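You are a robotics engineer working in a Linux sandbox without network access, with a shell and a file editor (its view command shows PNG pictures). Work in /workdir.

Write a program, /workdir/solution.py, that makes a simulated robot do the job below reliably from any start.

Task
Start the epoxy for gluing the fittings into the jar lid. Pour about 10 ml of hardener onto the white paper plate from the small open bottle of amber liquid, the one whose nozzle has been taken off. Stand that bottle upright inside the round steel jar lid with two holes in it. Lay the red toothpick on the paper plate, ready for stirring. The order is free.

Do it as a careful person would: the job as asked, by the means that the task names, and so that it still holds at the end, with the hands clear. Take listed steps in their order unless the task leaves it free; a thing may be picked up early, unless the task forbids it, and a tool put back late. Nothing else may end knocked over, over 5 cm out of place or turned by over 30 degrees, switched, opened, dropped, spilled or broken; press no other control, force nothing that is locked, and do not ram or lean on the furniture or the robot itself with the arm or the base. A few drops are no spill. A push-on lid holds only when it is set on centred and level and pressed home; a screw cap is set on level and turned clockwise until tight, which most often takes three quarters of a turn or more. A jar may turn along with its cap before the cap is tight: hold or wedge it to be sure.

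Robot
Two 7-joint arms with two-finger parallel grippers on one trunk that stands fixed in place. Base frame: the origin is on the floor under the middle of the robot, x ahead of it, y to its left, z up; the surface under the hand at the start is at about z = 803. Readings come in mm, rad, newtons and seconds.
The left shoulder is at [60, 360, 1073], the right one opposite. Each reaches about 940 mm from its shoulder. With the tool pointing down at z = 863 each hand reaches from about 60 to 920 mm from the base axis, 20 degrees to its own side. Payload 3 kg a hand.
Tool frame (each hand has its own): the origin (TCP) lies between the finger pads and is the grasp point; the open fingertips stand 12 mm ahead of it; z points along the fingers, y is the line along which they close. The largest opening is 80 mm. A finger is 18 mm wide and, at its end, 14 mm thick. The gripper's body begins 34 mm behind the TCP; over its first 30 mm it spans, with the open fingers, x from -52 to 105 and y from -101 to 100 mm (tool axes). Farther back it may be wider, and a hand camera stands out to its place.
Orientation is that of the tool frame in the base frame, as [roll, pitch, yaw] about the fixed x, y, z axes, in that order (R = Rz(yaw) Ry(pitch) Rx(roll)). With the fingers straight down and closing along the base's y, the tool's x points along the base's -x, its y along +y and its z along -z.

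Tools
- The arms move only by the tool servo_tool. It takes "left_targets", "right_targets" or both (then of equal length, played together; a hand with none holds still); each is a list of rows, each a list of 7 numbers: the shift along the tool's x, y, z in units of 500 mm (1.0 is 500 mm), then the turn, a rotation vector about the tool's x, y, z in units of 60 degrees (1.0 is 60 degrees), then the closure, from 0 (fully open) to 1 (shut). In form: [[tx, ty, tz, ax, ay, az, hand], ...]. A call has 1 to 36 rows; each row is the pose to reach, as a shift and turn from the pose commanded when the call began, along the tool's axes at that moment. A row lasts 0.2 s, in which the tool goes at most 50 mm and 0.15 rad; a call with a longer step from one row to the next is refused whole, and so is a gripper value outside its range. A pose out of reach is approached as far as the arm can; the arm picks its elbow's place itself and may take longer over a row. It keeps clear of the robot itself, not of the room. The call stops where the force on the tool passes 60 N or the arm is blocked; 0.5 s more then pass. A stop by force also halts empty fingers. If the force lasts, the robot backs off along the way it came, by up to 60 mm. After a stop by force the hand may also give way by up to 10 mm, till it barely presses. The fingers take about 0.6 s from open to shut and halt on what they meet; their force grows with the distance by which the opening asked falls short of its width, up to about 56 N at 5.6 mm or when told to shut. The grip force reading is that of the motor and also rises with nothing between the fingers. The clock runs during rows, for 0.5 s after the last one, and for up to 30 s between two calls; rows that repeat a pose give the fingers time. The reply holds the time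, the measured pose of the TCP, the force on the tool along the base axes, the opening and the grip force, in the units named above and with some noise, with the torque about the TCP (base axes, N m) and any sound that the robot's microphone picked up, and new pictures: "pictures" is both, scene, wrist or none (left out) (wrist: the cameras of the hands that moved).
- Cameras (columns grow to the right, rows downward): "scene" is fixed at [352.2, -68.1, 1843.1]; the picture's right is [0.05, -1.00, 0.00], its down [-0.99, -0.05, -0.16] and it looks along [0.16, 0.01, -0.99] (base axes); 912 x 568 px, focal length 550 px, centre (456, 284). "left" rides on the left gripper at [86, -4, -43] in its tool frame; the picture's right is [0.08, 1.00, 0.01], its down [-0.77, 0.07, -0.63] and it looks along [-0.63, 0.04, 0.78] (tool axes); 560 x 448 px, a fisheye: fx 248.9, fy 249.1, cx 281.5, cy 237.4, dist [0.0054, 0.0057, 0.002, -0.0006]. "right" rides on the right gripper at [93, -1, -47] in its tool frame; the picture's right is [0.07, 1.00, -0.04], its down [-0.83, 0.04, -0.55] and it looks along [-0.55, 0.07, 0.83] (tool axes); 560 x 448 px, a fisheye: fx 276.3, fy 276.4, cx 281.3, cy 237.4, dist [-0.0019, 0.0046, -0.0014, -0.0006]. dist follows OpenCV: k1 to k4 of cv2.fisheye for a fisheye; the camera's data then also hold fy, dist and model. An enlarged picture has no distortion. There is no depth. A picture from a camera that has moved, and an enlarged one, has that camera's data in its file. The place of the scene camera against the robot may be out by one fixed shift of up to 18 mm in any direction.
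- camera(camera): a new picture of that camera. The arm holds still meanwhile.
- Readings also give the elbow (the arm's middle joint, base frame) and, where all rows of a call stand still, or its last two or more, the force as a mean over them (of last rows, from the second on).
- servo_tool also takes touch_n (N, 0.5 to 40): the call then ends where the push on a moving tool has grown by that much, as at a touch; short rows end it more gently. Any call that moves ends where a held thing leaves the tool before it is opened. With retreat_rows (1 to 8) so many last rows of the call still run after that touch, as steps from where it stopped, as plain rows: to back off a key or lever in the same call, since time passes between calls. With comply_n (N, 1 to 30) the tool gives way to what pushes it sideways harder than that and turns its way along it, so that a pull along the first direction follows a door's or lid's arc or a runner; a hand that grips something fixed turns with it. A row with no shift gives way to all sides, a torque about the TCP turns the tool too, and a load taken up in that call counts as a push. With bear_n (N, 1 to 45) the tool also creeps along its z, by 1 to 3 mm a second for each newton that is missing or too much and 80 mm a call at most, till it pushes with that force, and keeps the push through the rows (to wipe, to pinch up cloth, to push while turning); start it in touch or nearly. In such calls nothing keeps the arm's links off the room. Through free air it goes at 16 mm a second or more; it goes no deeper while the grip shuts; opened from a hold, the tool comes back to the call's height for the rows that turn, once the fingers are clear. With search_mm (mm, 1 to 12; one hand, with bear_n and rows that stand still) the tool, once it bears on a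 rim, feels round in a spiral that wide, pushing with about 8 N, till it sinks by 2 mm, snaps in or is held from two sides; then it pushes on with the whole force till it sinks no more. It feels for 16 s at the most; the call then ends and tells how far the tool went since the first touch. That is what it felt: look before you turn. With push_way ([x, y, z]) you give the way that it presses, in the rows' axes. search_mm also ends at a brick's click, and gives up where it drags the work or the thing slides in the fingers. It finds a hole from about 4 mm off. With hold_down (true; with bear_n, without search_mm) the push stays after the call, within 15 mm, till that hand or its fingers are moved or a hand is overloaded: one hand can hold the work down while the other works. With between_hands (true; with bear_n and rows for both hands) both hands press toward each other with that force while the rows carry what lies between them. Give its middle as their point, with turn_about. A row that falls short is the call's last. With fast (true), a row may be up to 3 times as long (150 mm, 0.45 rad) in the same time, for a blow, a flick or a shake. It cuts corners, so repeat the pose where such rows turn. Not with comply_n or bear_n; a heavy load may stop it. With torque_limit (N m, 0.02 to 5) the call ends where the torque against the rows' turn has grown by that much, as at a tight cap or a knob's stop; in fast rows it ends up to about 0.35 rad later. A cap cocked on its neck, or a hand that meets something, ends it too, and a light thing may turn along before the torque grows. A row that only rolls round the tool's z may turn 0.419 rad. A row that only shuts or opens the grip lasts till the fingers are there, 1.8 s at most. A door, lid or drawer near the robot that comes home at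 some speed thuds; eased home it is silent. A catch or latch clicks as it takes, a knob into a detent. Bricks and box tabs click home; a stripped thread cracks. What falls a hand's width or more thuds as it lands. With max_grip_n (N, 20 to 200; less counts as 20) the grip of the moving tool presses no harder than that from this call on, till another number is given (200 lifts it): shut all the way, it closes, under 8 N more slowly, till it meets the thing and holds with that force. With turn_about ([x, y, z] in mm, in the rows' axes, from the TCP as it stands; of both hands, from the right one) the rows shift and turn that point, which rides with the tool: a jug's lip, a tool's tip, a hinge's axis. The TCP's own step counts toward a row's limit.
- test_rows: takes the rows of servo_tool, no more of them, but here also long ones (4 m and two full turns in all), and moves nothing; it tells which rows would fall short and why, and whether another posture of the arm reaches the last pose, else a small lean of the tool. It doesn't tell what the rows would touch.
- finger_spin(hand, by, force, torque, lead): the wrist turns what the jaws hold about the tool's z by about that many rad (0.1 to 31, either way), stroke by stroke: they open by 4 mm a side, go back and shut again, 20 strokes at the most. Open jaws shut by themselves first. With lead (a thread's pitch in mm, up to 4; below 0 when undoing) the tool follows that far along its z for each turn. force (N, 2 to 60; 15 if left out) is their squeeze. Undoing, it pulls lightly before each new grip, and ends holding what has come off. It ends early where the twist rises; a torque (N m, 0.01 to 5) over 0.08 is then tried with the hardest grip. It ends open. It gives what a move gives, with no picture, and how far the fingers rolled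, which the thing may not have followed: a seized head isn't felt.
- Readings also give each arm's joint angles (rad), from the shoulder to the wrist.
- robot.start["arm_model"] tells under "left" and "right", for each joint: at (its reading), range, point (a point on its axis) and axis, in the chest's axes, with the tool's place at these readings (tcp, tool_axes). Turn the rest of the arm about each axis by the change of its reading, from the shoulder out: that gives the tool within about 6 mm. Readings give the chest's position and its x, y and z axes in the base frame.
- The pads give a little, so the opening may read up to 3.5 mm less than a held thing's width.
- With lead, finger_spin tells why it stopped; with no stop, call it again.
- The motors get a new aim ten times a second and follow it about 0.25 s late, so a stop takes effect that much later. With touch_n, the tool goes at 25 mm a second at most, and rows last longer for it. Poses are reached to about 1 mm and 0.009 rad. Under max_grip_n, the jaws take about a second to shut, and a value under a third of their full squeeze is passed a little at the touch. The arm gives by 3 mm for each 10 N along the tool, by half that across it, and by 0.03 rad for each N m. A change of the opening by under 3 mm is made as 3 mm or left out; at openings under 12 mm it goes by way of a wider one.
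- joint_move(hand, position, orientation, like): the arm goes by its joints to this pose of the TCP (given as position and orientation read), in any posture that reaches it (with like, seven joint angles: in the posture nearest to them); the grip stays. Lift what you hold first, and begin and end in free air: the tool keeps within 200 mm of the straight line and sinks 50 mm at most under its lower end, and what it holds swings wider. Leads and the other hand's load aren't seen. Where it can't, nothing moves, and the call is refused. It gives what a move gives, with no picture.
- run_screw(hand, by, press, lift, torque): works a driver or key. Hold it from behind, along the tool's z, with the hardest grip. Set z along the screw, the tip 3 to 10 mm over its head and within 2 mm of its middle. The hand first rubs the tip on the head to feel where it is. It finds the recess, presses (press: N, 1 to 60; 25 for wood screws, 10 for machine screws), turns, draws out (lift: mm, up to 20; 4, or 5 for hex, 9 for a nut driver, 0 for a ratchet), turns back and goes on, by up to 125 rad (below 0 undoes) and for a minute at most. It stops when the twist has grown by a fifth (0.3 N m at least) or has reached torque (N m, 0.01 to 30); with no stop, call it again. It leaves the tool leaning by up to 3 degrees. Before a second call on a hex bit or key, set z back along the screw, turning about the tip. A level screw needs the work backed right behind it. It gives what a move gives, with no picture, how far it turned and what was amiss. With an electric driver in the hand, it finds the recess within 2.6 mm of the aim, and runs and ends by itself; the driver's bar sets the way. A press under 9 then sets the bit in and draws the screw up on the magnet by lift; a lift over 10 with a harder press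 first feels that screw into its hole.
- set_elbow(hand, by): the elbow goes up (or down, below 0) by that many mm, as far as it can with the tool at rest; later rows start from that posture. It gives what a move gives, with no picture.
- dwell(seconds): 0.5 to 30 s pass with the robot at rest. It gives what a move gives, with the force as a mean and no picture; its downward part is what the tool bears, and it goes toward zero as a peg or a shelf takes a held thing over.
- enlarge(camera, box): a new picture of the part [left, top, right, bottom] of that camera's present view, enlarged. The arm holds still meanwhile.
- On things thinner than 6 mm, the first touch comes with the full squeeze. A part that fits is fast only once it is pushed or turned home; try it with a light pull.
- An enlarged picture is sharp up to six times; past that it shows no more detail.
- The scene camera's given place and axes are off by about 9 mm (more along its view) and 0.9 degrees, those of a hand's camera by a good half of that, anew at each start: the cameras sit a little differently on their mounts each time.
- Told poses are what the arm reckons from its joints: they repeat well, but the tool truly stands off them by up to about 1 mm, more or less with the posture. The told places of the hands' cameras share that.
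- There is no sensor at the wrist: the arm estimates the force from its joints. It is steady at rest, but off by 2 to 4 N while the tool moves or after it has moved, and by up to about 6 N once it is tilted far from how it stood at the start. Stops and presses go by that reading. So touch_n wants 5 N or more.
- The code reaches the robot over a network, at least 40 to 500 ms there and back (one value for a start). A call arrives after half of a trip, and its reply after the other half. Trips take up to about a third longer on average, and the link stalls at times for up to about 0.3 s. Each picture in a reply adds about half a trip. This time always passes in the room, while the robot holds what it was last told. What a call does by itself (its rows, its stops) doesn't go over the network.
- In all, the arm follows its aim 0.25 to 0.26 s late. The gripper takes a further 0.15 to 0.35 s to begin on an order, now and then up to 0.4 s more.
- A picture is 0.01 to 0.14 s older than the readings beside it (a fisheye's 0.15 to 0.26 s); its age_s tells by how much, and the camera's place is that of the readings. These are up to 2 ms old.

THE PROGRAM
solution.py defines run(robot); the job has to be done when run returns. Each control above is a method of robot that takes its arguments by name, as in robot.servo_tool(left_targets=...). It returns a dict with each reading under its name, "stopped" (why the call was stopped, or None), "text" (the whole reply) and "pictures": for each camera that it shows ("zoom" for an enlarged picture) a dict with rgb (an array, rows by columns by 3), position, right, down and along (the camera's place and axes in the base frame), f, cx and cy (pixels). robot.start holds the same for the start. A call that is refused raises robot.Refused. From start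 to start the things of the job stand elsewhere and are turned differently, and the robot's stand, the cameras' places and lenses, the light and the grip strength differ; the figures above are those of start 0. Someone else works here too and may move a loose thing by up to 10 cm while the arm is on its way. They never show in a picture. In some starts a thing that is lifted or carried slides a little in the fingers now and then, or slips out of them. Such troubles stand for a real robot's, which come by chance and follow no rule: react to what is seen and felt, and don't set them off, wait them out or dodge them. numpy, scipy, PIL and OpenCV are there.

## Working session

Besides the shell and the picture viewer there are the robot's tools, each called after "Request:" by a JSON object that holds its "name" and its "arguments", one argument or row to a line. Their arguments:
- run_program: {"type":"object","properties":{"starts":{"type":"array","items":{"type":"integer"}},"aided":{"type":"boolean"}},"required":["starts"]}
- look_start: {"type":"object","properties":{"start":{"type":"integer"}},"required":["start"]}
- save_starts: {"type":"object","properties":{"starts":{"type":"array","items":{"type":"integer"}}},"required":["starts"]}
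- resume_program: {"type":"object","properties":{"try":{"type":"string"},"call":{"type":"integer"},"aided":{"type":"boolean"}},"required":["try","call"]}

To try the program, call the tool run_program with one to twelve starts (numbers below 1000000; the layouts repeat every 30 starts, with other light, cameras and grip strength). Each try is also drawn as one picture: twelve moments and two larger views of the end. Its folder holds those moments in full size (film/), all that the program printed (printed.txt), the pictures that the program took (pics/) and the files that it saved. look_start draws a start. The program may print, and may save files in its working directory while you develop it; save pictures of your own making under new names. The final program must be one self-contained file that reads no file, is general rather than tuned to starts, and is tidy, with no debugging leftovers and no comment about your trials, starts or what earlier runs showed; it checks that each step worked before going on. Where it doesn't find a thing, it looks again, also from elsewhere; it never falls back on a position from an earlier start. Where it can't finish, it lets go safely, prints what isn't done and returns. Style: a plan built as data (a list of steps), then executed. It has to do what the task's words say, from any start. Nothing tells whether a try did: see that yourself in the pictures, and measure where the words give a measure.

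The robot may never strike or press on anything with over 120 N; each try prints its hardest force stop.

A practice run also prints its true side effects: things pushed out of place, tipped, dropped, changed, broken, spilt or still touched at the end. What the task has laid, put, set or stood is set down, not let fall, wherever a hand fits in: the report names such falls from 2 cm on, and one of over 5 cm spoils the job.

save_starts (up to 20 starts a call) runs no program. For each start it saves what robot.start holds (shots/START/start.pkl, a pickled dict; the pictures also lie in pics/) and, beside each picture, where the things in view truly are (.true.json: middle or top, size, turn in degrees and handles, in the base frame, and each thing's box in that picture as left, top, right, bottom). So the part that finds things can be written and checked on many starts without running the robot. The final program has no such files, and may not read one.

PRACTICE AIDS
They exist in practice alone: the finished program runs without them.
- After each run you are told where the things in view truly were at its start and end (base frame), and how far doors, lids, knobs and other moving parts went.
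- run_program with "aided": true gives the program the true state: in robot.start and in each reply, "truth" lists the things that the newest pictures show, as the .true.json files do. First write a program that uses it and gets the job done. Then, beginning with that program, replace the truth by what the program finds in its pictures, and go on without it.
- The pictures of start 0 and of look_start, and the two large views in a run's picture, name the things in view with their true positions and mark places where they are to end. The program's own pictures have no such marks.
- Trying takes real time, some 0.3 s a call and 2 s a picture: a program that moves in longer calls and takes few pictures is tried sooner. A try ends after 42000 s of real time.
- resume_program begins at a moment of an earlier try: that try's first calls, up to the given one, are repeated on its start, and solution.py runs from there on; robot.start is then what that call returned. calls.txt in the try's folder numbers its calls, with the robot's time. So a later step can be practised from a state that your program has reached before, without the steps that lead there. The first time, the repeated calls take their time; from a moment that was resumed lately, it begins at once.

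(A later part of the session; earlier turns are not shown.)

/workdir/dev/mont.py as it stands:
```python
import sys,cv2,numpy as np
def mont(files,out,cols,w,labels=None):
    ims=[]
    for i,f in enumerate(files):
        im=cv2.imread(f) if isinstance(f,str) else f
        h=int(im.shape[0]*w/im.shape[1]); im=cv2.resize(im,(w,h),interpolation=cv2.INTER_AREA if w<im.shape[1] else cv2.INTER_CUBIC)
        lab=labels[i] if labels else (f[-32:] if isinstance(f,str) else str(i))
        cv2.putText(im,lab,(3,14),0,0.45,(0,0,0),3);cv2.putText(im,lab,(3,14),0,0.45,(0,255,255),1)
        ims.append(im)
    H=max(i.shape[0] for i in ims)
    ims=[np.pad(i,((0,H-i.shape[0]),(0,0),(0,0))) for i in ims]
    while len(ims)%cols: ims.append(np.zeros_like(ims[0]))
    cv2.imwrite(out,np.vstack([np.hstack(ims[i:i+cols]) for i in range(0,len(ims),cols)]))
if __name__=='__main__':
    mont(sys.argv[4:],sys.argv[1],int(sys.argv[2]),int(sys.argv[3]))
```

```bash
cd /workdir && for s in 6 9 21; do echo == $s; ls runs/023_start$s | head -50 | tr '\n' ' '; echo; cat runs/023_start$s/log.txt | cut -c1-200; done; cat dev/tracing.py; cat dev/pm.py
```

```text
== 6
calls.txt d001_survey.pkl d002_survey.pkl d003_survey.pkl d004_survey.pkl d006_take_toothpick.pkl d010_take_toothpick.pkl d015_survey.pkl d016_survey.pkl d017_survey.pkl d018_survey.pkl d020_take_bottle.pkl d021_take_bottle.pkl d024_pour.pkl d026_measure_puddle.pkl d027_measure_puddle.pkl d029_stand_in_lid.pkl d039_take_bottle.pkl d044_survey.pkl d045_survey.pkl d046_survey.pkl d047_survey.pkl d049_take_bottle.pkl d050_take_bottle.pkl d053_stand_in_lid.pkl d060_take_toothpick.pkl d064_take_toothpick.pkl d065_lay_on_plate.pkl d070_survey.pkl d071_survey.pkl d072_survey.pkl d073_survey.pkl film film.png log.txt pics printed.txt solution.py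 
survey
   #1 servo_tool t=3.4 (4) lx14 [560.1, 259.8, 1090.4] F[1.6, -1.1, 1.6] w80.0 g0.1 q[0.082, -0.058, -0.099, 2.138, 0.679, 1.285, 1.101] rx14 [540.1, -360.3, 1089.8] F[-0.9, 1.8, 0.5] w80.0 g0.0 q[-0.
   #2 servo_tool t=6.5 (7) lx11 [639.9, 130.8, 1058.7] F[0.7, 0.3, -0.5] w80.0 g0.0 q[0.222, 0.639, 0.072, 1.162, 0.274, 1.869, 0.565] rx11 [660.3, -200.1, 1060.6] F[0.2, 2.1, 0.5] w80.0 g0.1 q[0.07, 
   #3 servo_tool t=10.2 (11) lx14 [519.9, 439.3, 1049.7] F[4.3, -1.1, 1.0] w80.0 g0.1 q[-0.267, 0.031, -0.284, 2.262, 1.011, 1.543, 0.766] rx14 [520.4, -500.3, 1050.9] F[-0.6, 4.1, 0.5] w80.0 g0.1 q[-
   #4 camera t=10.2 (11)  | taken 
= survey  804.1794227478823 {'plate': array([ 717. , -120.8]), 'lid': array([ 364.5, -551.2]), 'bottle': array([440.5, 277. ]), 'toothpick': array([597.5,  90.5,   3.6])} ['pour the hardener on the pl
take_toothpick left
   #5 servo_tool t=21.6 (36) rx5 [479.6, -560.7, 1099.4] F[-1.4, 2.2, -0.8] w80.0 g0.1 q[-0.433, -0.063, -0.211, 2.077, 0.468, 1.522, 0.813] 
   #6 servo_tool t=26.9 (40) lx23 [597.8, 90.1, 899.3] F[3.0, -1.8, 1.7] w22.5 g0.0 q[0.312, 0.387, 0.157, 2.019, -0.082, 0.742, 0.588] 
   #7 servo_tool t=32.1 (44) lx22 [596.1, 91.9, 822.1] F[0.3, 0.6, 0.8] w22.5 g0.1 q[0.328, 0.536, 0.133, 2.025, -0.117, 0.59, 0.6] 
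   #8 servo_tool t=34.4 (45) lx17 [596.0, 91.4, 816.5] F[0.5, -0.2, 2.0] w22.5 g0.1 q[0.332, 0.548, 0.131, 2.023, -0.119, 0.579, 0.604] stopped in row 8 (left hand): the force on the tool changed by a
   #9 servo_tool t=36.1 (47) lx3 [596.1, 91.4, 816.5] F[0.5, -0.2, 2.1] w1.0 g24.3 q[0.332, 0.548, 0.131, 2.023, -0.119, 0.579, 0.604] 
   #10 servo_tool t=38.2 (50) lx7 [595.8, 91.7, 871.0] F[0.0, 1.2, -0.7] w1.0 g24.0 q[0.326, 0.433, 0.141, 2.037, -0.103, 0.677, 0.595] 
held 0.85989106
= take_toothpick 
   #11 servo_tool t=42.6 (55) lx18 [650.5, -4.7, 901.2] F[0.3, -1.1, 1.3] w1.0 g24.2 q[0.316, 0.649, 0.284, 1.604, -0.213, 0.916, -0.38] 
   #12 servo_tool t=43.6 (57) lx2 [651.2, -3.9, 840.2] F[2.4, 1.4, 3.9] w1.0 g24.1 q[0.33, 0.749, 0.26, 1.604, -0.239, 0.819, -0.367] 
   #13 servo_tool t=45.3 (59) lx3 [650.9, -3.9, 840.9] F[2.1, 1.3, 3.8] w8.2 g0.0 q[0.33, 0.747, 0.262, 1.606, -0.239, 0.819, -0.367] 
   #14 servo_tool t=47.0 (60) lx5 [649.7, -4.5, 1014.1] F[1.0, 0.4, 1.3] w8.2 g0.1 q[0.302, 0.515, 0.312, 1.518, -0.164, 1.133, -0.41] 
survey
   #15 servo_tool t=52.1 (64) lx22 [560.3, 259.9, 1090.3] F[2.1, -1.6, 1.0] w8.2 g0.0 q[0.033, -0.056, -0.051, 2.135, 0.674, 1.286, 1.107] rx22 [540.2, -360.1, 1090.0] F[-1.4, 3.7, 0.7] w80.0 g0.0 q[-
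   #16 servo_tool t=55.2 (68) lx11 [640.3, 129.9, 1060.3] F[-0.3, -1.2, 1.5] w8.2 g0.0 q[0.19, 0.632, 0.117, 1.171, 0.257, 1.857, 0.576] rx11 [660.4, -200.2, 1059.4] F[1.1, 1.7, -2.1] w80.0 g0.2 q[0.0
   #17 servo_tool t=59.0 (72) lx15 [520.8, 440.0, 1049.6] F[1.6, 0.1, 1.8] w8.2 g0.0 q[-0.311, 0.038, -0.243, 2.255, 1.011, 1.55, 0.766] rx15 [518.8, -499.8, 1050.2] F[-2.7, 5.4, 0.2] w80.0 g0.1 q[-0.
   #18 camera t=59.0 (73)  | taken 
= survey  804.1794227478823 {'plate': array([ 717.2, -120.9]), 'lid': array([ 364.5, -552.8]), 'bottle': array([440.5, 276.5]), 'toothpick': array([641.2,   0.7, -64.2])} ['pour the hardener on the pl
take_bottle right
   #19 servo_tool t=62.5 (77) lx5 [480.0, 560.6, 1101.3] F[2.0, 0.5, 1.4] w8.2 g0.0 q[-0.356, -0.061, -0.286, 2.066, 0.463, 1.531, 0.817] 
   #20 servo_tool t=68.6 (81) rx27 [481.1, 179.5, 891.2] F[0.0, 4.1, 1.5] w80.0 g0.0 q[0.312, 0.674, 0.501, 1.838, 1.201, 0.74, 0.897] 
   #21 servo_tool t=71.6 (84) rx11 [440.6, 275.1, 877.9] F[-2.0, 4.0, 1.0] w80.0 g0.0 q[0.485, 0.82, 0.527, 1.656, 1.192, 0.614, 0.981] 
mouth 0.27616563
   #22 servo_tool t=73.6 (86) rx3 [440.5, 275.2, 878.2] F[-1.5, 4.2, 1.4] w43.0 g24.2 q[0.485, 0.82, 0.525, 1.656, 1.19, 0.614, 0.981] 
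   #23 servo_tool t=76.3 (90) rx10 [440.5, 276.7, 936.8] F[-0.7, 3.4, -1.2] w42.5 g22.8 q[0.476, 0.707, 0.532, 1.689, 1.168, 0.644, 1.07] 
= take_bottle 
pour right
   #24 servo_tool t=81.0 (97) rx20 [694.2, -261.0, 937.5] F[-1.7, 3.1, 0.0] w42.5 g22.7 q[-0.232, 0.499, 0.183, 1.892, 1.173, 1.086, 0.878] 
   #25 test_rows t=81.0 (98) rx15 [694.2, -261.0, 937.5] F[-1.7, 3.1, 0.0] w42.5 g22.7 q[-0.232, 0.499, 0.183, 1.892, 1.173, 1.086, 0.878]  | every row is in reach 
measure_puddle right
   #26 servo_tool t=86.4 (106) rx22 [716.9, -167.0, 890.0] F[-1.6, -0.8, -1.0] w42.5 g22.0 q[0.375, 0.62, -0.103, 1.658, 0.075, 0.866, 1.293] 
ring [ 718.4 -120.9] 124.2088176192398 0.4166666666666667
= measure_puddle True ml 0.00
measure_puddle right
   #27 servo_tool t=87.8 (108) rx3 [716.0, -166.7, 890.7] F[-2.0, -0.9, -1.2] w42.5 g23.1 q[0.375, 0.618, -0.103, 1.66, 0.075, 0.866, 1.293] 
ring [ 718.3 -121. ] 124.06784394689373 0.4166666666666667
= measure_puddle True ml 0.00
   #28 servo_tool t=90.9 (113) rx12 [698.0, -154.5, 917.5] F[-1.4, 3.7, -1.5] w42.5 g22.9 q[0.042, 0.572, 0.143, 1.733, 0.78, 0.981, 1.114] 
= pour 
stand_in_lid right
   #29 servo_tool t=95.6 (121) rx20 [365.2, -662.7, 935.9] F[-0.8, 1.1, -0.1] w42.5 g22.1 q[-0.738, 0.41, -0.295, 1.984, 0.538, 1.761, 0.291] 
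stand_bottle right [ 365.9 -550.8]
   #30 servo_tool t=97.8 (124) rx7 [366.3, -550.7, 937.3] F[-1.4, 1.5, -1.7] w42.5 g22.4 q[-0.625, 0.178, -0.25, 2.327, 0.597, 1.595, 0.358] 
   #31 servo_tool t=104.8 (134) rx36 [367.2, -551.0, 903.7] F[-2.2, 2.9, 0.1] w42.5 g22.2 q[-0.623, 0.257, -0.244, 2.323, 0.618, 1.539, 0.311] stopped in row 31 (right hand): the force on the tool cha
   #32 servo_tool t=106.0 (136) rx34 [367.1, -551.2, 903.6] F[-2.0, 3.4, 0.5] w42.5 g22.9 q[-0.627, 0.26, -0.244, 2.32, 0.62, 1.546, 0.304] stopped in row 3 (right hand): the force on the tool changed
touch 26.42057725211771
stand_bottle FAILED Failed('something is in the way under the bottle')
stand_in_lid FAILED Failed('something is in the way under the bottle')
let_go
   #33 servo_tool t=108.1 (139) lx3 [480.5, 560.1, 1100.9] F[3.7, -0.7, 0.6] w80.0 g0.1 q[-0.354, -0.059, -0.286, 2.066, 0.463, 1.531, 0.819] 
   #34 servo_tool t=109.0 (140) lx1 [480.5, 560.1, 1100.9] F[3.7, -0.8, 0.5] w80.0 g0.1 q[-0.354, -0.059, -0.286, 2.066, 0.463, 1.531, 0.819] 
stand_bottle right [ 563. -583.]
   #35 servo_tool t=112.1 (145) rx12 [562.7, -583.9, 937.6] F[-4.5, 2.5, 1.3] w42.5 g22.4 q[-0.552, 0.401, -0.169, 2.018, 1.061, 1.4, 0.679] 
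   #36 servo_tool t=119.6 (154) rx36 [562.5, -583.8, 901.4] F[-2.9, 2.0, 1.6] w42.5 g22.8 q[-0.555, 0.475, -0.161, 2.005, 1.08, 1.374, 0.635] stopped in row 34 (right hand): the force on the tool chan
   #37 servo_tool t=121.0 (156) rx32 [562.2, -583.9, 901.4] F[-2.0, 1.4, 1.2] w42.5 g22.8 q[-0.557, 0.475, -0.161, 2.005, 1.082, 1.375, 0.63] stopped in row 4 (right hand): the force on the tool chang
touch 24.220577252117664
stand_bottle FAILED Failed('something is in the way under the bottle')
let_go FAILED Failed('something is in the way under the bottle')
take_bottle right
   #38 servo_tool t=121.9 (158) lx1 [480.4, 560.3, 1100.0] F[2.0, -0.9, 1.3] w80.0 g0.0 q[-0.354, -0.059, -0.286, 2.068, 0.464, 1.529, 0.817] 
   #39 servo_tool t=129.0 (166) rx32 [482.2, 179.0, 888.8] F[-2.0, 3.1, -0.1] w80.0 g0.0 q[0.337, 0.672, 0.471, 1.834, 1.218, 0.752, 0.887] 
take_bottle FAILED Failed('the bottle left the fingers')
let_go
   #40 servo_tool t=130.4 (167) lx3 [479.9, 560.2, 1100.2] F[1.7, -1.5, 0.7] w80.0 g0.1 q[-0.354, -0.061, -0.286, 2.07, 0.463, 1.529, 0.817] 
   #41 servo_tool t=131.3 (168) lx1 [479.9, 560.2, 1100.2] F[1.7, -1.5, 0.7] w80.0 g0.1 q[-0.354, -0.061, -0.286, 2.07, 0.463, 1.529, 0.817] 
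   #42 servo_tool t=132.6 (169) rx3 [482.2, 179.0, 888.9] F[-2.0, 3.1, 0.0] w80.0 g0.0 q[0.337, 0.672, 0.471, 1.834, 1.218, 0.752, 0.887] 
   #43 servo_tool t=134.0 (171) rx4 [482.5, 179.1, 1014.3] F[-2.2, 3.6, -0.3] w80.0 g0.0 q[0.312, 0.435, 0.48, 1.868, 1.155, 0.855, 1.108] 
= let_go 
survey
   #44 servo_tool t=138.3 (176) lx18 [560.7, 260.2, 1089.4] F[1.9, -0.9, 2.2] w80.0 g0.0 q[-0.054, -0.054, 0.033, 2.135, 0.681, 1.288, 1.105] rx18 [540.7, -359.6, 1089.9] F[-1.5, 4.0, 0.5] w80.0 g0.0 
   #45 servo_tool t=141.4 (180) lx11 [640.1, 130.2, 1060.7] F[0.8, 0.7, 1.4] w80.0 g0.3 q[0.138, 0.637, 0.195, 1.171, 0.222, 1.854, 0.597] rx11 [660.2, -199.8, 1060.5] F[1.3, 3.2, -1.4] w80.0 g0.0 q[0
   #46 servo_tool t=145.2 (185) lx15 [521.1, 439.6, 1051.2] F[2.9, -0.2, 2.4] w80.0 g0.1 q[-0.382, 0.031, -0.168, 2.257, 1.007, 1.541, 0.773] rx15 [519.9, -500.2, 1049.6] F[-1.9, 2.8, 3.0] w80.0 g0.0 
   #47 camera t=145.2 (186)  | taken 
= survey  804.1794227478823 {'plate': array([ 714.6, -159.7]), 'lid': array([ 364.1, -551.1]), 'bottle': array([ 562. , -583.5]), 'toothpick': array([632.8,   2.1, -72.1])} ['stand the bottle in the l
take_bottle right
   #48 servo_tool t=150.7 (194) lx5 [480.5, 561.1, 1100.1] F[2.8, -0.9, 1.0] w80.0 g0.0 q[-0.428, -0.058, -0.216, 2.066, 0.469, 1.531, 0.812] 
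   #49 servo_tool t=153.9 (199) rx13 [518.9, -679.6, 893.2] F[-2.4, 3.5, 1.9] w80.0 g0.0 q[-0.698, 0.592, -0.213, 1.834, 0.979, 1.525, 0.588] 
   #50 servo_tool t=157.0 (202) rx11 [563.5, -584.5, 876.5] F[-3.7, 1.8, 0.4] w80.0 g0.1 q[-0.576, 0.531, -0.134, 1.988, 1.089, 1.351, 0.597] 
mouth 0.3096116
   #51 servo_tool t=159.5 (205) rx3 [563.5, -584.7, 876.6] F[-3.1, 1.6, 0.3] w42.8 g24.4 q[-0.576, 0.531, -0.136, 1.986, 1.089, 1.353, 0.597] 
   #52 servo_tool t=162.4 (209) rx11 [564.0, -583.6, 937.1] F[-2.9, 1.3, 0.8] w42.8 g23.9 q[-0.571, 0.407, -0.147, 2.011, 1.056, 1.398, 0.684] 
= take_bottle 
stand_in_lid right
   #53 servo_tool t=165.1 (213) rx10 [365.5, -659.9, 938.6] F[-1.7, 2.4, -0.5] w42.8 g24.2 q[-0.742, 0.4, -0.286, 1.991, 0.534, 1.763, 0.3] 
stand_bottle right [ 366.2 -550.6]
   #54 servo_tool t=167.3 (216) rx7 [366.3, -551.3, 936.5] F[-2.9, 4.6, -0.6] w42.8 g24.5 q[-0.634, 0.182, -0.243, 2.325, 0.595, 1.597, 0.356] 
   #55 servo_tool t=175.2 (227) rx36 [366.8, -551.2, 894.0] F[-3.1, 3.8, 2.2] w42.8 g23.5 q[-0.632, 0.281, -0.234, 2.32, 0.621, 1.527, 0.297] 
   #56 servo_tool t=179.1 (233) rx26 [366.5, -551.4, 879.0] F[-3.7, 4.5, 1.0] w42.8 g23.5 q[-0.632, 0.314, -0.232, 2.32, 0.632, 1.497, 0.271] stopped in row 16 (right hand): the force on the tool chan
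touch 1.8205772521176868
   #57 servo_tool t=181.0 (235) rx3 [366.5, -551.3, 879.0] F[-3.8, 4.5, 1.0] w79.8 g0.1 q[-0.632, 0.314, -0.232, 2.32, 0.632, 1.497, 0.271] 
   #58 servo_tool t=185.1 (238) rx17 [367.7, -621.3, 1013.2] F[-3.3, 4.4, 2.4] w79.8 g0.1 q[-0.688, 0.188, -0.297, 2.084, 0.534, 1.831, 0.41] 
= stand_bottle 
= stand_in_lid 
take_toothpick right
   #59 servo_tool t=185.9 (239) lx1 [480.1, 560.7, 1099.7] F[0.7, -0.8, 0.1] w80.0 g0.0 q[-0.428, -0.059, -0.216, 2.07, 0.469, 1.529, 0.812] 
   #60 servo_tool t=194.4 (244) rx35 [632.1, 2.9, 898.3] F[-0.1, 2.1, -0.3] w21.8 g0.1 q[0.136, 0.654, 0.504, 1.676, -0.386, 0.915, -1.093] 
   #61 servo_tool t=199.4 (247) rx21 [632.3, 2.3, 822.5] F[-0.5, 1.1, -0.4] w21.8 g0.1 q[0.171, 0.784, 0.452, 1.665, -0.438, 0.799, -1.068] 
   #62 servo_tool t=201.8 (249) rx17 [632.7, 2.7, 816.4] F[1.3, 0.8, 0.0] w21.8 g0.1 q[0.171, 0.792, 0.449, 1.669, -0.442, 0.78, -1.065] stopped in row 8 (right hand): the force on the tool changed by
   #63 servo_tool t=203.5 (251) rx3 [632.0, 1.9, 816.8] F[1.6, 1.0, 0.2] w1.0 g24.3 q[0.169, 0.789, 0.449, 1.674, -0.442, 0.777, -1.065] 
   #64 servo_tool t=205.5 (254) rx7 [632.2, 2.9, 870.6] F[-0.8, 0.4, -1.2] w1.0 g23.9 q[0.152, 0.696, 0.482, 1.681, -0.405, 0.867, -1.082] 
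held 0.71264344
= take_toothpick 
lay_on_plate right
   #65 servo_tool t=208.5 (259) rx11 [715.0, -159.7, 848.6] F[-0.2, 2.1, -0.1] w1.0 g24.4 q[-0.033, 0.73, 0.384, 1.651, -0.351, 0.824, -1.122] 
held 0.7552455
wet 0
lay_toothpick right [ 714.  -161.9] 805.1794227478823
   #66 servo_tool t=209.7 (260) rx2 [713.7, -161.8, 837.6] F[-1.6, -1.5, -0.5] w1.0 g24.1 q[-0.037, 0.747, 0.382, 1.653, -0.351, 0.81, -1.127] 
   #67 servo_tool t=214.5 (267) rx29 [714.3, -161.9, 817.6] F[-1.7, 1.0, -1.0] w1.0 g24.0 q[-0.026, 0.785, 0.368, 1.642, -0.363, 0.782, -1.121] stopped in row 20 (right hand): the force on the tool ch
   #68 servo_tool t=216.2 (268) rx3 [714.3, -161.8, 817.6] F[-1.8, 1.0, -1.2] w14.0 g0.0 q[-0.026, 0.785, 0.368, 1.642, -0.363, 0.782, -1.121] 
   #69 servo_tool t=218.2 (270) rx7 [714.3, -161.4, 1013.4] F[0.6, 3.0, -1.5] w14.0 g0.1 q[-0.072, 0.508, 0.45, 1.559, -0.237, 1.133, -1.183] 
= lay_toothpick 
= lay_on_plate 
survey
   #70 servo_tool t=224.1 (274) lx26 [560.7, 259.6, 1089.7] F[2.1, 0.4, 1.7] w80.0 g0.0 q[-0.119, -0.054, 0.098, 2.135, 0.686, 1.29, 1.1] rx26 [539.8, -360.5, 1090.6] F[-1.0, 5.7, 1.0] w14.0 g0.0 q[-0
   #71 servo_tool t=227.2 (277) lx11 [639.4, 130.6, 1060.3] F[0.8, -0.3, 0.3] w80.0 g0.0 q[0.099, 0.642, 0.257, 1.175, 0.187, 1.85, 0.614] rx11 [659.6, -199.2, 1059.7] F[2.7, 2.2, -0.1] w14.0 g0.1 q[0
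   #72 servo_tool t=231.0 (280) lx15 [520.8, 440.0, 1049.6] F[0.8, 0.3, 1.6] w80.0 g0.0 q[-0.442, 0.038, -0.108, 2.255, 1.007, 1.548, 0.766] rx15 [520.4, -500.3, 1050.1] F[-1.7, 3.9, 1.8] w14.0 g0.1 q
   #73 camera t=231.0 (281)  | taken 
= survey  804.1794227478823 {'plate': array([ 714.7, -159.8]), 'lid': array([ 367. , -546.7]), 'bottle': array([ 366.2, -552.6]), 'toothpick': array([ 714.2, -161.9,   92.9])} []
== 9
calls.txt d001_survey.pkl d002_survey.pkl d003_survey.pkl d004_survey.pkl d006_take_toothpick.pkl d010_take_toothpick.pkl d015_survey.pkl d016_survey.pkl d017_survey.pkl d018_survey.pkl d019_survey.pkl d020_survey.pkl d021_survey.pkl d022_survey.pkl d023_survey.pkl d024_survey.pkl d025_survey.pkl d026_survey.pkl d028_take_bottle.pkl d029_take_bottle.pkl d036_survey.pkl d037_survey.pkl d038_survey.pkl d039_survey.pkl d040_survey.pkl d041_survey.pkl d043_take_bottle.pkl d044_take_bottle.pkl d051_survey.pkl d052_survey.pkl d054_take_bottle.pkl d055_take_bottle.pkl d064_take_bottle.pkl d065_take_bottle.pkl d068_pour.pkl d070_measure_puddle.pkl d071_measure_puddle.pkl d073_stand_in_lid.pkl d079_survey.pkl d080_survey.pkl d085_survey.pkl d086_survey.pkl d087_survey.pkl d088_survey.pkl d089_survey.pkl d090_survey.pkl d091_survey.pkl d092_survey.pkl d093_survey.pkl 
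survey
   #1 servo_tool t=3.4 (4) lx14 [559.9, 259.8, 1090.5] F[-1.2, -1.9, -0.3] w80.0 g0.1 q[0.096, -0.059, -0.112, 2.14, 0.672, 1.281, 1.108] rx14 [539.3, -360.3, 1090.1] F[-0.3, 0.4, 1.1] w80.0 g0.2 q[-0
   #2 servo_tool t=6.4 (7) lx11 [640.0, 130.5, 1059.8] F[-0.5, -2.0, 2.3] w80.0 g0.1 q[0.227, 0.632, 0.059, 1.171, 0.286, 1.864, 0.555] rx11 [661.1, -199.8, 1059.1] F[-1.5, 0.7, 0.2] w80.0 g0.1 q[0.11
< truncated lines 134-361 >
...ttle right [ 605. -274.]
   #29 servo_tool t=91.7 (117) rx13 [604.8, -274.4, 924.8] F[0.0, 0.9, 0.4] w42.4 g26.7 q[-0.326, 0.433, 0.215, 2.023, 0.958, 1.286, 0.719] 
   #30 servo_tool t=99.5 (127) rx36 [604.8, -274.3, 881.6] F[-0.1, 1.9, 1.1] w42.4 g27.1 q[-0.318, 0.52, 0.211, 2.007, 0.963, 1.237, 0.663] 
   #31 servo_tool t=103.7 (133) rx26 [605.2, -274.3, 865.3] F[1.1, 1.8, 2.3] w42.4 g27.2 q[-0.312, 0.559, 0.208, 1.993, 0.96, 1.22, 0.653] stopped in row 18 (right hand): the force on the tool changed
touch 0.16449029221928413
   #32 servo_tool t=105.3 (135) rx3 [605.2, -274.3, 865.3] F[1.0, 1.9, 2.2] w80.0 g0.1 q[-0.312, 0.559, 0.208, 1.993, 0.96, 1.22, 0.653] 
   #33 servo_tool t=109.3 (139) rx17 [615.6, -343.3, 1001.6] F[0.4, 0.0, 0.6] w80.0 g0.0 q[-0.4, 0.358, 0.154, 1.913, 0.878, 1.489, 0.801] 
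= stand_bottle 
take_toothpick right
   #34 servo_tool t=110.1 (140) lx1 [480.4, 560.3, 1100.1] F[-0.1, 0.8, -0.5] w80.0 g0.0 q[-0.379, -0.058, -0.264, 2.068, 0.466, 1.531, 0.82] 
   #35 servo_tool t=114.7 (145) rx20 [395.4, -345.6, 886.0] F[-0.4, 0.3, 0.6] w21.4 g0.0 q[-0.169, -0.255, 0.25, 2.927, 0.129, 0.464, 0.133] 
   #36 servo_tool t=121.2 (153) rx29 [393.6, -345.1, 810.5] F[1.2, 3.1, 0.9] w21.4 g0.2 q[-0.225, 0.066, 0.246, 2.913, -0.08, 0.168, 0.274] 
   #37 servo_tool t=122.7 (155) rx17 [393.7, -345.0, 808.8] F[0.6, 2.1, 2.7] w21.4 g0.0 q[-0.223, 0.073, 0.239, 2.911, -0.094, 0.161, 0.284] stopped in row 4 (right hand): the force on the tool change
   #38 servo_tool t=123.9 (157) rx16 [393.7, -345.1, 808.9] F[0.8, 2.3, 1.0] w21.4 g0.1 q[-0.216, 0.073, 0.23, 2.911, -0.112, 0.164, 0.302] stopped in row 3 (right hand): the force on the tool changed
   #39 servo_tool t=125.8 (159) rx3 [393.7, -345.1, 808.6] F[0.7, 2.1, 0.7] w0.0 g37.5 q[-0.216, 0.073, 0.23, 2.911, -0.11, 0.164, 0.3] 
   #40 servo_tool t=127.8 (161) rx7 [399.5, -321.7, 859.3] F[-1.3, -0.4, -0.1] w0.0 g36.8 q[-0.157, -0.133, 0.3, 2.909, 0.11, 0.36, 0.209] 
held 0.021150535
take_toothpick FAILED Failed('the toothpick is not in the fingers')
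let_go
   #41 servo_tool t=129.0 (163) lx3 [479.9, 560.0, 1100.1] F[-0.4, 0.2, -0.3] w80.0 g0.1 q[-0.379, -0.059, -0.264, 2.07, 0.466, 1.531, 0.82] 
   #42 servo_tool t=129.8 (164) lx1 [479.9, 560.0, 1100.1] F[-0.4, 0.2, -0.2] w80.0 g0.1 q[-0.379, -0.059, -0.264, 2.07, 0.466, 1.531, 0.82] 
   #43 servo_tool t=131.6 (166) rx3 [399.5, -321.8, 859.1] F[-1.4, -0.4, -0.2] w79.5 g0.1 q[-0.157, -0.131, 0.3, 2.909, 0.108, 0.36, 0.209] 
   #44 servo_tool t=133.2 (167) rx5 [398.6, -321.3, 1002.1] F[-0.3, 1.0, 0.6] w79.5 g0.1 q[-0.105, -0.576, 0.23, 2.805, 0.157, 0.904, 0.164] 
= let_go 
survey
   #45 servo_tool t=136.4 (172) lx13 [559.8, 260.0, 1090.4] F[-0.3, -0.6, -1.1] w80.0 g0.1 q[-0.075, -0.063, 0.056, 2.143, 0.689, 1.281, 1.098] rx13 [540.7, -360.3, 1090.2] F[-0.2, 1.0, 1.7] w79.5 g0.
   #46 servo_tool t=139.4 (176) lx11 [639.2, 130.0, 1059.3] F[-1.0, -1.0, -0.1] w80.0 g0.0 q[0.126, 0.639, 0.216, 1.176, 0.206, 1.85, 0.599] rx11 [660.4, -200.0, 1059.1] F[-0.7, 4.9, 1.8] w79.5 g0.0 q
   #47 servo_tool t=143.1 (181) lx15 [520.3, 440.2, 1050.6] F[-0.2, 1.4, 0.4] w80.0 g0.1 q[-0.403, 0.033, -0.148, 2.257, 1.007, 1.545, 0.775] rx15 [519.8, -500.3, 1051.6] F[0.8, 0.2, 1.9] w79.5 g0.1 q
   #48 camera t=143.1 (182)  | taken 
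= survey  792.1355097077807 {'plate': array([682.5, -85.5]), 'lid': array([ 368.6, -448.7]), 'bottle': array([ 603.5, -273. ]), 'toothpick': array([ 393.7, -344.3,   -9.9])} ['stand the bottle in the 
take_toothpick right
   #49 servo_tool t=146.9 (186) lx5 [480.8, 560.3, 1100.0] F[-0.6, -0.6, -0.2] w80.0 g0.0 q[-0.447, -0.056, -0.195, 2.065, 0.466, 1.532, 0.817] 
   #50 servo_tool t=151.9 (192) rx22 [394.1, -343.2, 885.7] F[0.5, 1.1, -0.4] w21.4 g0.0 q[-0.244, -0.262, 0.344, 2.925, 0.194, 0.473, 0.089] 
   #51 servo_tool t=156.8 (197) rx21 [393.8, -345.5, 810.1] F[-1.4, 1.5, 1.3] w21.4 g0.1 q[-0.316, 0.07, 0.323, 2.915, -0.126, 0.161, 0.307] 
   #52 servo_tool t=158.2 (198) rx17 [393.6, -345.1, 809.1] F[-1.1, 0.7, 1.4] w21.4 g0.0 q[-0.312, 0.075, 0.316, 2.913, -0.14, 0.159, 0.319] stopped in row 4 (right hand): the force on the tool change
   #53 servo_tool t=159.5 (200) rx16 [393.6, -345.0, 808.9] F[-0.9, 0.7, 1.8] w21.4 g0.1 q[-0.305, 0.077, 0.307, 2.911, -0.161, 0.159, 0.335] stopped in row 3 (right hand): the force on the tool chang
   #54 servo_tool t=161.5 (202) rx3 [393.6, -345.1, 808.8] F[-0.8, 0.5, 1.2] w0.0 g26.1 q[-0.305, 0.075, 0.307, 2.913, -0.161, 0.159, 0.335] 
   #55 servo_tool t=163.5 (205) rx7 [394.3, -343.4, 859.1] F[0.8, -0.4, 0.1] w0.0 g26.2 q[-0.265, -0.152, 0.358, 2.93, 0.145, 0.358, 0.129] 
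held 0.027926004
take_toothpick FAILED Failed('the toothpick is not in the fingers')
let_go
   #56 servo_tool t=165.5 (207) lx3 [481.0, 560.1, 1100.8] F[-0.4, -0.3, -0.5] w80.0 g0.0 q[-0.445, -0.056, -0.195, 2.063, 0.466, 1.534, 0.819] 
   #57 servo_tool t=166.3 (208) lx1 [480.9, 560.2, 1099.7] F[-0.5, 0.0, -0.2] w80.0 g0.0 q[-0.445, -0.056, -0.195, 2.065, 0.466, 1.532, 0.817] 
   #58 servo_tool t=168.1 (210) rx3 [394.4, -343.4, 859.0] F[0.6, -0.6, 0.0] w79.6 g0.1 q[-0.265, -0.152, 0.358, 2.93, 0.143, 0.358, 0.129] 
   #59 servo_tool t=169.7 (212) rx5 [393.3, -343.6, 1001.9] F[1.3, 1.4, -1.1] w79.6 g0.0 q[-0.225, -0.613, 0.288, 2.824, 0.213, 0.92, 0.058] 
= let_go 
survey
   #60 servo_tool t=172.9 (216) lx13 [559.6, 260.4, 1090.0] F[-1.3, -1.2, 0.5] w80.0 g0.0 q[-0.138, -0.061, 0.115, 2.142, 0.688, 1.288, 1.093] rx13 [540.4, -360.2, 1090.9] F[1.8, 1.8, -1.0] w79.6 g0.0
   #61 servo_tool t=175.8 (220) lx11 [640.3, 130.2, 1059.9] F[-1.5, -1.0, -0.7] w80.0 g0.1 q[0.089, 0.651, 0.272, 1.166, 0.183, 1.854, 0.621] rx11 [660.8, -200.7, 1059.7] F[1.1, 3.2, -0.2] w79.6 g0.0 
   #62 servo_tool t=179.6 (224) lx15 [520.8, 439.9, 1050.1] F[0.8, -0.8, 1.7] w80.0 g0.0 q[-0.459, 0.035, -0.091, 2.255, 1.005, 1.545, 0.773] rx15 [519.3, -499.2, 1049.5] F[0.5, -1.0, 1.1] w79.6 g0.2 
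   #63 camera t=179.6 (225)  | taken 
= survey  792.1355097077807 {'plate': array([682.7, -85.7]), 'lid': array([ 368.5, -449.2]), 'bottle': array([ 604. , -272.5]), 'toothpick': array([ 394.6, -344.3,   -9.6])} ['stand the bottle in the 
take_toothpick right
   #64 servo_tool t=183.0 (230) lx5 [479.1, 560.2, 1100.1] F[0.9, -1.1, -1.1] w80.0 g0.2 q[-0.501, -0.065, -0.141, 2.075, 0.468, 1.525, 0.812] 
   #65 servo_tool t=188.0 (235) rx22 [394.9, -343.3, 886.8] F[1.6, 0.6, 0.6] w21.8 g0.0 q[-0.332, -0.272, 0.449, 2.922, 0.253, 0.483, 0.047] 
   #66 servo_tool t=192.9 (240) rx21 [393.4, -345.2, 810.2] F[1.5, -0.8, 1.1] w21.8 g0.1 q[-0.429, 0.073, 0.422, 2.911, -0.183, 0.168, 0.344] 
   #67 servo_tool t=194.1 (242) rx17 [393.8, -345.3, 808.9] F[1.0, -0.2, 1.9] w21.8 g0.1 q[-0.424, 0.08, 0.414, 2.909, -0.201, 0.164, 0.358] stopped in row 3 (right hand): the force on the tool change
   #68 servo_tool t=195.3 (244) rx16 [393.7, -345.3, 808.8] F[0.8, -0.5, 3.3] w21.8 g0.1 q[-0.424, 0.08, 0.412, 2.909, -0.206, 0.164, 0.361] stopped in row 3 (right hand): the force on the tool change
   #69 servo_tool t=197.3 (246) rx3 [393.6, -345.4, 808.8] F[1.0, -0.6, 1.5] w0.0 g22.6 q[-0.424, 0.08, 0.412, 2.909, -0.206, 0.166, 0.361] 
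   #70 servo_tool t=199.3 (248) rx7 [392.2, -343.1, 858.7] F[-0.7, 0.6, -0.7] w0.0 g22.4 q[-0.367, -0.162, 0.478, 2.936, 0.216, 0.358, 0.082] 
held 0.029972233
take_toothpick FAILED Failed('the toothpick is not in the fingers')
let_go
   #71 servo_tool t=200.6 (250) lx3 [479.5, 559.8, 1099.9] F[0.0, 0.1, -0.6] w80.0 g0.1 q[-0.501, -0.065, -0.141, 2.077, 0.469, 1.525, 0.813] 
   #72 servo_tool t=201.4 (250) lx1 [479.5, 559.8, 1099.9] F[0.0, 0.1, -0.6] w80.0 g0.2 q[-0.501, -0.065, -0.141, 2.077, 0.469, 1.525, 0.813] 
   #73 servo_tool t=203.2 (252) rx3 [392.2, -343.1, 858.6] F[-0.6, 0.6, -0.7] w79.6 g0.1 q[-0.367, -0.162, 0.478, 2.936, 0.216, 0.358, 0.084] 
   #74 servo_tool t=204.8 (254) rx5 [391.6, -343.1, 1002.6] F[0.3, 1.4, -1.1] w79.6 g0.0 q[-0.312, -0.639, 0.384, 2.824, 0.281, 0.935, 0.012] 
= let_go 
survey
   #75 servo_tool t=208.0 (258) lx13 [559.4, 259.7, 1089.9] F[0.3, -0.6, 1.5] w80.0 g0.1 q[-0.187, -0.059, 0.164, 2.14, 0.691, 1.292, 1.098] rx13 [540.7, -360.4, 1090.0] F[-0.7, 2.2, 0.2] w79.6 g0.0 q
   #76 servo_tool t=211.0 (262) lx11 [640.5, 129.9, 1059.5] F[-0.8, -1.0, 0.6] w80.0 g0.1 q[0.059, 0.656, 0.318, 1.166, 0.159, 1.85, 0.632] rx11 [660.9, -201.0, 1059.8] F[0.8, 2.8, 1.9] w79.6 g0.0 q[-
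   #77 servo_tool t=214.7 (267) lx15 [519.7, 440.6, 1050.5] F[0.8, -0.2, 0.6] w80.0 g0.0 q[-0.503, 0.033, -0.049, 2.257, 1.004, 1.545, 0.773] rx15 [519.0, -499.8, 1049.8] F[2.0, 0.3, 2.2] w79.6 g0.0 q
   #78 camera t=214.7 (268)  | taken 
= survey  792.1355097077807 {'plate': array([682.6, -85.5]), 'lid': array([ 369.3, -449.2]), 'bottle': array([ 603.5, -273. ]), 'toothpick': array([ 394.1, -344.3,   -9.7])} ['stand the bottle in the 
take_toothpick right
   #79 servo_tool t=217.7 (271) lx5 [480.1, 560.2, 1101.0] F[-0.2, -1.4, 1.0] w80.0 g0.1 q[-0.545, -0.061, -0.101, 2.07, 0.473, 1.532, 0.808] 
   #80 servo_tool t=224.6 (278) rx22 [394.1, -343.5, 886.7] F[0.5, 1.6, -0.1] w21.8 g0.0 q[-0.431, -0.29, 0.567, 2.922, 0.34, 0.489, -0.017] 
   #81 servo_tool t=229.5 (283) rx21 [393.8, -345.4, 809.7] F[-2.2, 2.2, 0.9] w21.8 g0.1 q[-0.572, 0.086, 0.538, 2.908, -0.297, 0.164, 0.433] 
   #82 servo_tool t=230.6 (284) rx17 [393.9, -345.5, 809.2] F[-2.2, 1.9, 1.5] w21.8 g0.0 q[-0.586, 0.087, 0.555, 2.908, -0.262, 0.166, 0.403] stopped in row 3 (right hand): the force on the tool chang
   #83 servo_tool t=232.6 (287) rx16 [394.2, -345.8, 803.9] F[-2.2, 2.0, -0.1] w21.8 g0.0 q[-0.543, 0.113, 0.487, 2.897, -0.361, 0.154, 0.48] stopped in row 7 (right hand): the force on the tool chang
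   #84 servo_tool t=234.4 (289) rx3 [394.1, -345.4, 803.7] F[-2.0, 2.4, -0.7] w0.8 g47.9 q[-0.541, 0.113, 0.487, 2.897, -0.361, 0.154, 0.48] 
   #85 servo_tool t=235.3 (291) rx7 [395.0, -345.4, 805.9] F[-1.4, 0.6, -0.2] w0.0 g37.2 q[-0.555, 0.105, 0.51, 2.899, -0.328, 0.161, 0.456] stopped in row 2 (right hand): the force on the tool passed
take_toothpick FAILED Failed('the move was stopped: stopped in row 2 (right hand): the force on the tool passed its limit at 60 N (the readings are from after the stop); the commanded pose is now the 
let_go
   #86 servo_tool t=236.5 (292) lx3 [480.4, 560.2, 1100.7] F[-1.5, -0.5, -0.6] w80.0 g0.1 q[-0.543, -0.059, -0.101, 2.068, 0.473, 1.532, 0.808]  | stops so far 1, the hardest at 60 N
   #87 servo_tool t=237.3 (293) lx1 [480.4, 560.2, 1100.7] F[-1.5, -0.5, -0.6] w80.0 g0.2 q[-0.543, -0.059, -0.101, 2.068, 0.473, 1.532, 0.808]  | stops so far 1, the hardest at 60 N
lay_toothpick right [ 560. -583.] 792.1355097077807
   #88 servo_tool t=241.2 (296) rx16 [559.8, -582.3, 825.1] F[-1.0, 1.9, 0.0] w0.0 g36.6 q[-0.789, 0.443, 0.347, 2.218, -0.297, 0.524, 0.435]  | stops so far 1, the hardest at 60 N
   #89 servo_tool t=245.9 (301) rx30 [559.5, -583.7, 803.7] F[-0.3, 2.2, 1.2] w0.0 g36.7 q[-0.766, 0.492, 0.318, 2.208, -0.323, 0.483, 0.452] stopped in row 21 (right hand): the force on the tool chan
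   #90 servo_tool t=247.6 (302) rx3 [559.5, -583.8, 803.7] F[-0.4, 2.2, 1.2] w13.9 g0.0 q[-0.766, 0.492, 0.318, 2.208, -0.323, 0.483, 0.45]  | stops so far 1, the hardest at 60 N
   #91 servo_tool t=249.6 (304) rx7 [559.0, -582.2, 1001.6] F[-1.6, 1.4, -0.1] w13.9 g0.0 q[-0.838, 0.079, 0.424, 2.168, -0.04, 0.899, 0.25]  | stops so far 1, the hardest at 60 N
= lay_toothpick 
= let_go 
survey
   #92 servo_tool t=252.3 (308) lx11 [559.4, 259.6, 1090.1] F[-0.4, -1.5, 1.9] w80.0 g0.1 q[-0.225, -0.061, 0.202, 2.14, 0.691, 1.293, 1.098] rx11 [540.6, -360.5, 1090.3] F[0.5, 1.2, 1.4] w13.9 g0.0 q
   #93 servo_tool t=255.3 (311) lx11 [639.9, 130.0, 1060.4] F[-0.4, -1.1, -0.4] w80.0 g0.1 q[0.037, 0.654, 0.353, 1.175, 0.147, 1.843, 0.639] rx11 [659.3, -199.5, 1059.7] F[-0.3, 2.5, 1.8] w13.9 g0.1 
   #94 servo_tool t=259.0 (316) lx15 [520.1, 440.8, 1051.2] F[0.1, -0.8, 0.5] w80.0 g0.1 q[-0.536, 0.03, -0.016, 2.257, 1.002, 1.539, 0.778] rx15 [519.1, -499.8, 1050.6] F[1.4, 0.8, 1.6] w13.9 g0.1 q[
   #95 camera t=259.0 (316)  | taken 
= survey  792.1355097077807 {'plate': array([682.5, -85.6]), 'lid': array([ 368.8, -453. ]), 'bottle': array([ 603.5, -273. ]), 'toothpick': array([ 395. , -341.6,  -10.7])} ['stand the bottle in the 


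# ======== dev tracing
import pickle as _pk, time as _t
_LOG=open('log.txt','a',buffering=1); _T0=_t.time()
np.set_printoptions(precision=1,suppress=True,linewidth=200)
def log(*a): print(*a,file=_LOG)
class _Spy:
    def __init__(s,r): s._r=r; s.start=r.start; s.Refused=r.Refused; s.n=0; s.last=dict(r.start)
    def __getattr__(s,name):
        def f(**k):
            s.n+=1
            try: r=getattr(s._r,name)(**k)
            except s.Refused as e: log(s.n,name,'REFUSED',e); raise
            s.last.update(r); L=s.last
            hs=[h for h in HANDS if h+'_targets' in k]
            log('   #%d %s t=%.1f (%.0f)'%(s.n,name,L['clock'],_t.time()-_T0),*[f"{h[0]}x{len(k[h+'_targets'])} {L[h+'_position']} F{L[h+'_ft_force']} w{L[h+'_gripper_width']} g{L[h+'_grasp_force']} q{L[h+'_joint angles']}" for h in hs],r['stopped'] or '',
                *[f'| {x} {v}' for x,v in r.items() if not(x.startswith(('left_','right_','chest')) or 'joints allow' in x or x in('clock','text','stopped','pictures','truth'))])
            if r.get('pictures'): _pk.dump({'pics':r['pictures'],'state':{x:v for x,v in L.items() if x not in('pictures','arm_model')},'truth':r.get('truth'),'job':_state()},open(f'd{s.n:03d}_{_STEP[-1]}.pkl','wb'))
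            return r
        return f
_STEP=['']; _JOB=[]
def _state():
    if not _JOB: return None
    j=_JOB[0]; return {**{k:v for k,v in j.__dict__.items() if k not in('arms','grid','room')},'arms':{k:v for k,v in j.arms.__dict__.items() if k not in('robot','readings')}}
def _wrap(name):
    f=getattr(Job,name)
    def g(job,*a,**k):
        _JOB[:]=[job]; _STEP.append(name); log(name,*[x for x in a if isinstance(x,(str,float,np.ndarray))])
        try: r=f(job,*a,**k)
        except Exception as e: log(name,'FAILED',repr(e)); raise
        finally: _STEP.pop()
        log('=',name,'' if r is None or isinstance(r,list) else r,*([job.bench,job.places,job.undone()] if name=='survey' else []),*(['ml %.2f'%job.poured_ml] if name in('measure_puddle','trickle') else []))
        return r
    g.__name__=name; setattr(Job,name,g)
for _n in('survey','find','take_bottle','stand_bottle','pass_bottle','stand_in_lid','pour','measure_puddle','trickle','take_toothpick','check_toothpick','pass_toothpick','lay_toothpick','lay_on_plate','let_go'):
    if hasattr(Job,_n): _wrap(_n)
_run=run
def run(robot): _run(_Spy(robot))
import sys,pickle,glob,os,cv2
sys.path.insert(0,'dev')
from mont import mont
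# pm.py out cols width pkl...
ims=[];lab=[]
for f in sys.argv[4:]:
    d=pickle.load(open(f,'rb'))
    for c,p in d['pics'].items():
        ims.append(p['rgb'][:,:,::-1].copy()); lab.append(os.path.basename(f)[:-4]+' %.1f'%d['state']['clock'])
mont(ims,sys.argv[1],int(sys.argv[2]),int(sys.argv[3]),lab)
```

```bash
cd /workdir && d=runs/023_start6; python3 dev/pm.py /tmp/m1.png 3 520 $d/d021*.pkl $d/d024*.pkl $d/d026*.pkl $d/d027*.pkl $d/d029*.pkl $d/d053*.pkl; grep -v '^   #' runs/023_start9/log.txt | cut -c1-170 | head -40; grep -E '#(30|31|32|45|46|47|56|57|58) ' runs/023_start9/log.txt | sed 's/q\[[^]]*\]//' | cut -c1-260
```

```text
survey
= survey  791.6221703340143 {'plate': array([744.2, -66.9]), 'lid': array([ 525. , -505.6]), 'bottle': array([544., 374.]), 'toothpick': array([520.4,  69.8,  73.2])} ['p
take_toothpick right
held 0.73395735
= take_toothpick 
survey
= survey  791.6221703340143 {'plate': array([744.3, -66.8]), 'lid': array([ 524.5, -506.1]), 'bottle': array([544.5, 374.5]), 'toothpick': None} ['pour the hardener on th
take_bottle left
mouth 0.21795984
take_bottle FAILED Failed('the bottle left the fingers')
let_go
= let_go 
survey
survey FAILED Failed('the left hand fell short of its aim')
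take_bottle left
mouth 0.42355096
take_bottle FAILED Failed('the bottle left the fingers')
let_go
= let_go 
survey
survey FAILED Failed('the left hand fell short of its aim')
take_bottle left
mouth 0.21802928
= take_bottle 
stand_bottle left [419.  -1.]
touch -0.022170334014276705
= stand_bottle 
take_bottle right
mouth 0.28131253
= take_bottle 
pour right
measure_puddle right
ring [744.9 -65.6] 123.74069214343238 0.4166666666666667
= measure_puddle True ml 0.00
measure_puddle right
ring [744.8 -65.4] 123.77029570485189 0.4166666666666667
= measure_puddle True ml 0.00
= pour 
stand_in_lid right
stand_bottle right [ 525.6 -505.4]
   #30 servo_tool t=99.5 (117) lx3 [544.8, 375.8, 864.8] F[-2.4, 0.0, 1.0] w43.5 g28.7  
   #31 servo_tool t=102.3 (133) lx10 [544.5, 375.6, 924.3] F[-0.9, -2.5, 0.7] w2.7 g0.0  stopped in row 10 (left hand): the held thing left the tool; the commanded pose is now the measured one | stopped in row 10 (left hand) the held thing left the tool; the c
   #32 servo_tool t=104.4 (134) lx3 [544.4, 375.7, 924.3] F[-1.2, -2.6, -0.1] w80.0 g0.1  
   #45 servo_tool t=140.7 (175) lx3 [547.5, 374.4, 865.2] F[-1.4, -1.3, 1.1] w43.1 g28.9  
   #46 servo_tool t=143.1 (179) lx10 [547.6, 374.4, 917.5] F[-0.4, -2.1, 1.4] w22.0 g2.2  stopped in row 9 (left hand): the held thing left the tool; the commanded pose is now the measured one | stopped in row 9 (left hand) the held thing left the tool; the co
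   #47 servo_tool t=145.3 (181) lx3 [547.6, 374.3, 917.4] F[-0.2, -1.2, 1.1] w80.0 g0.0  
   #56 servo_tool t=168.1 (201) lx3 [548.4, 372.6, 864.6] F[-1.2, -1.5, 0.1] w42.9 g27.8  
   #57 servo_tool t=170.9 (205) lx11 [548.1, 372.3, 924.3] F[-0.5, -1.2, -2.1] w42.9 g28.0  
   #58 servo_tool t=175.7 (213) lx21 [418.0, -1.0, 923.6] F[-2.3, -2.9, -0.1] w42.9 g28.3  
```

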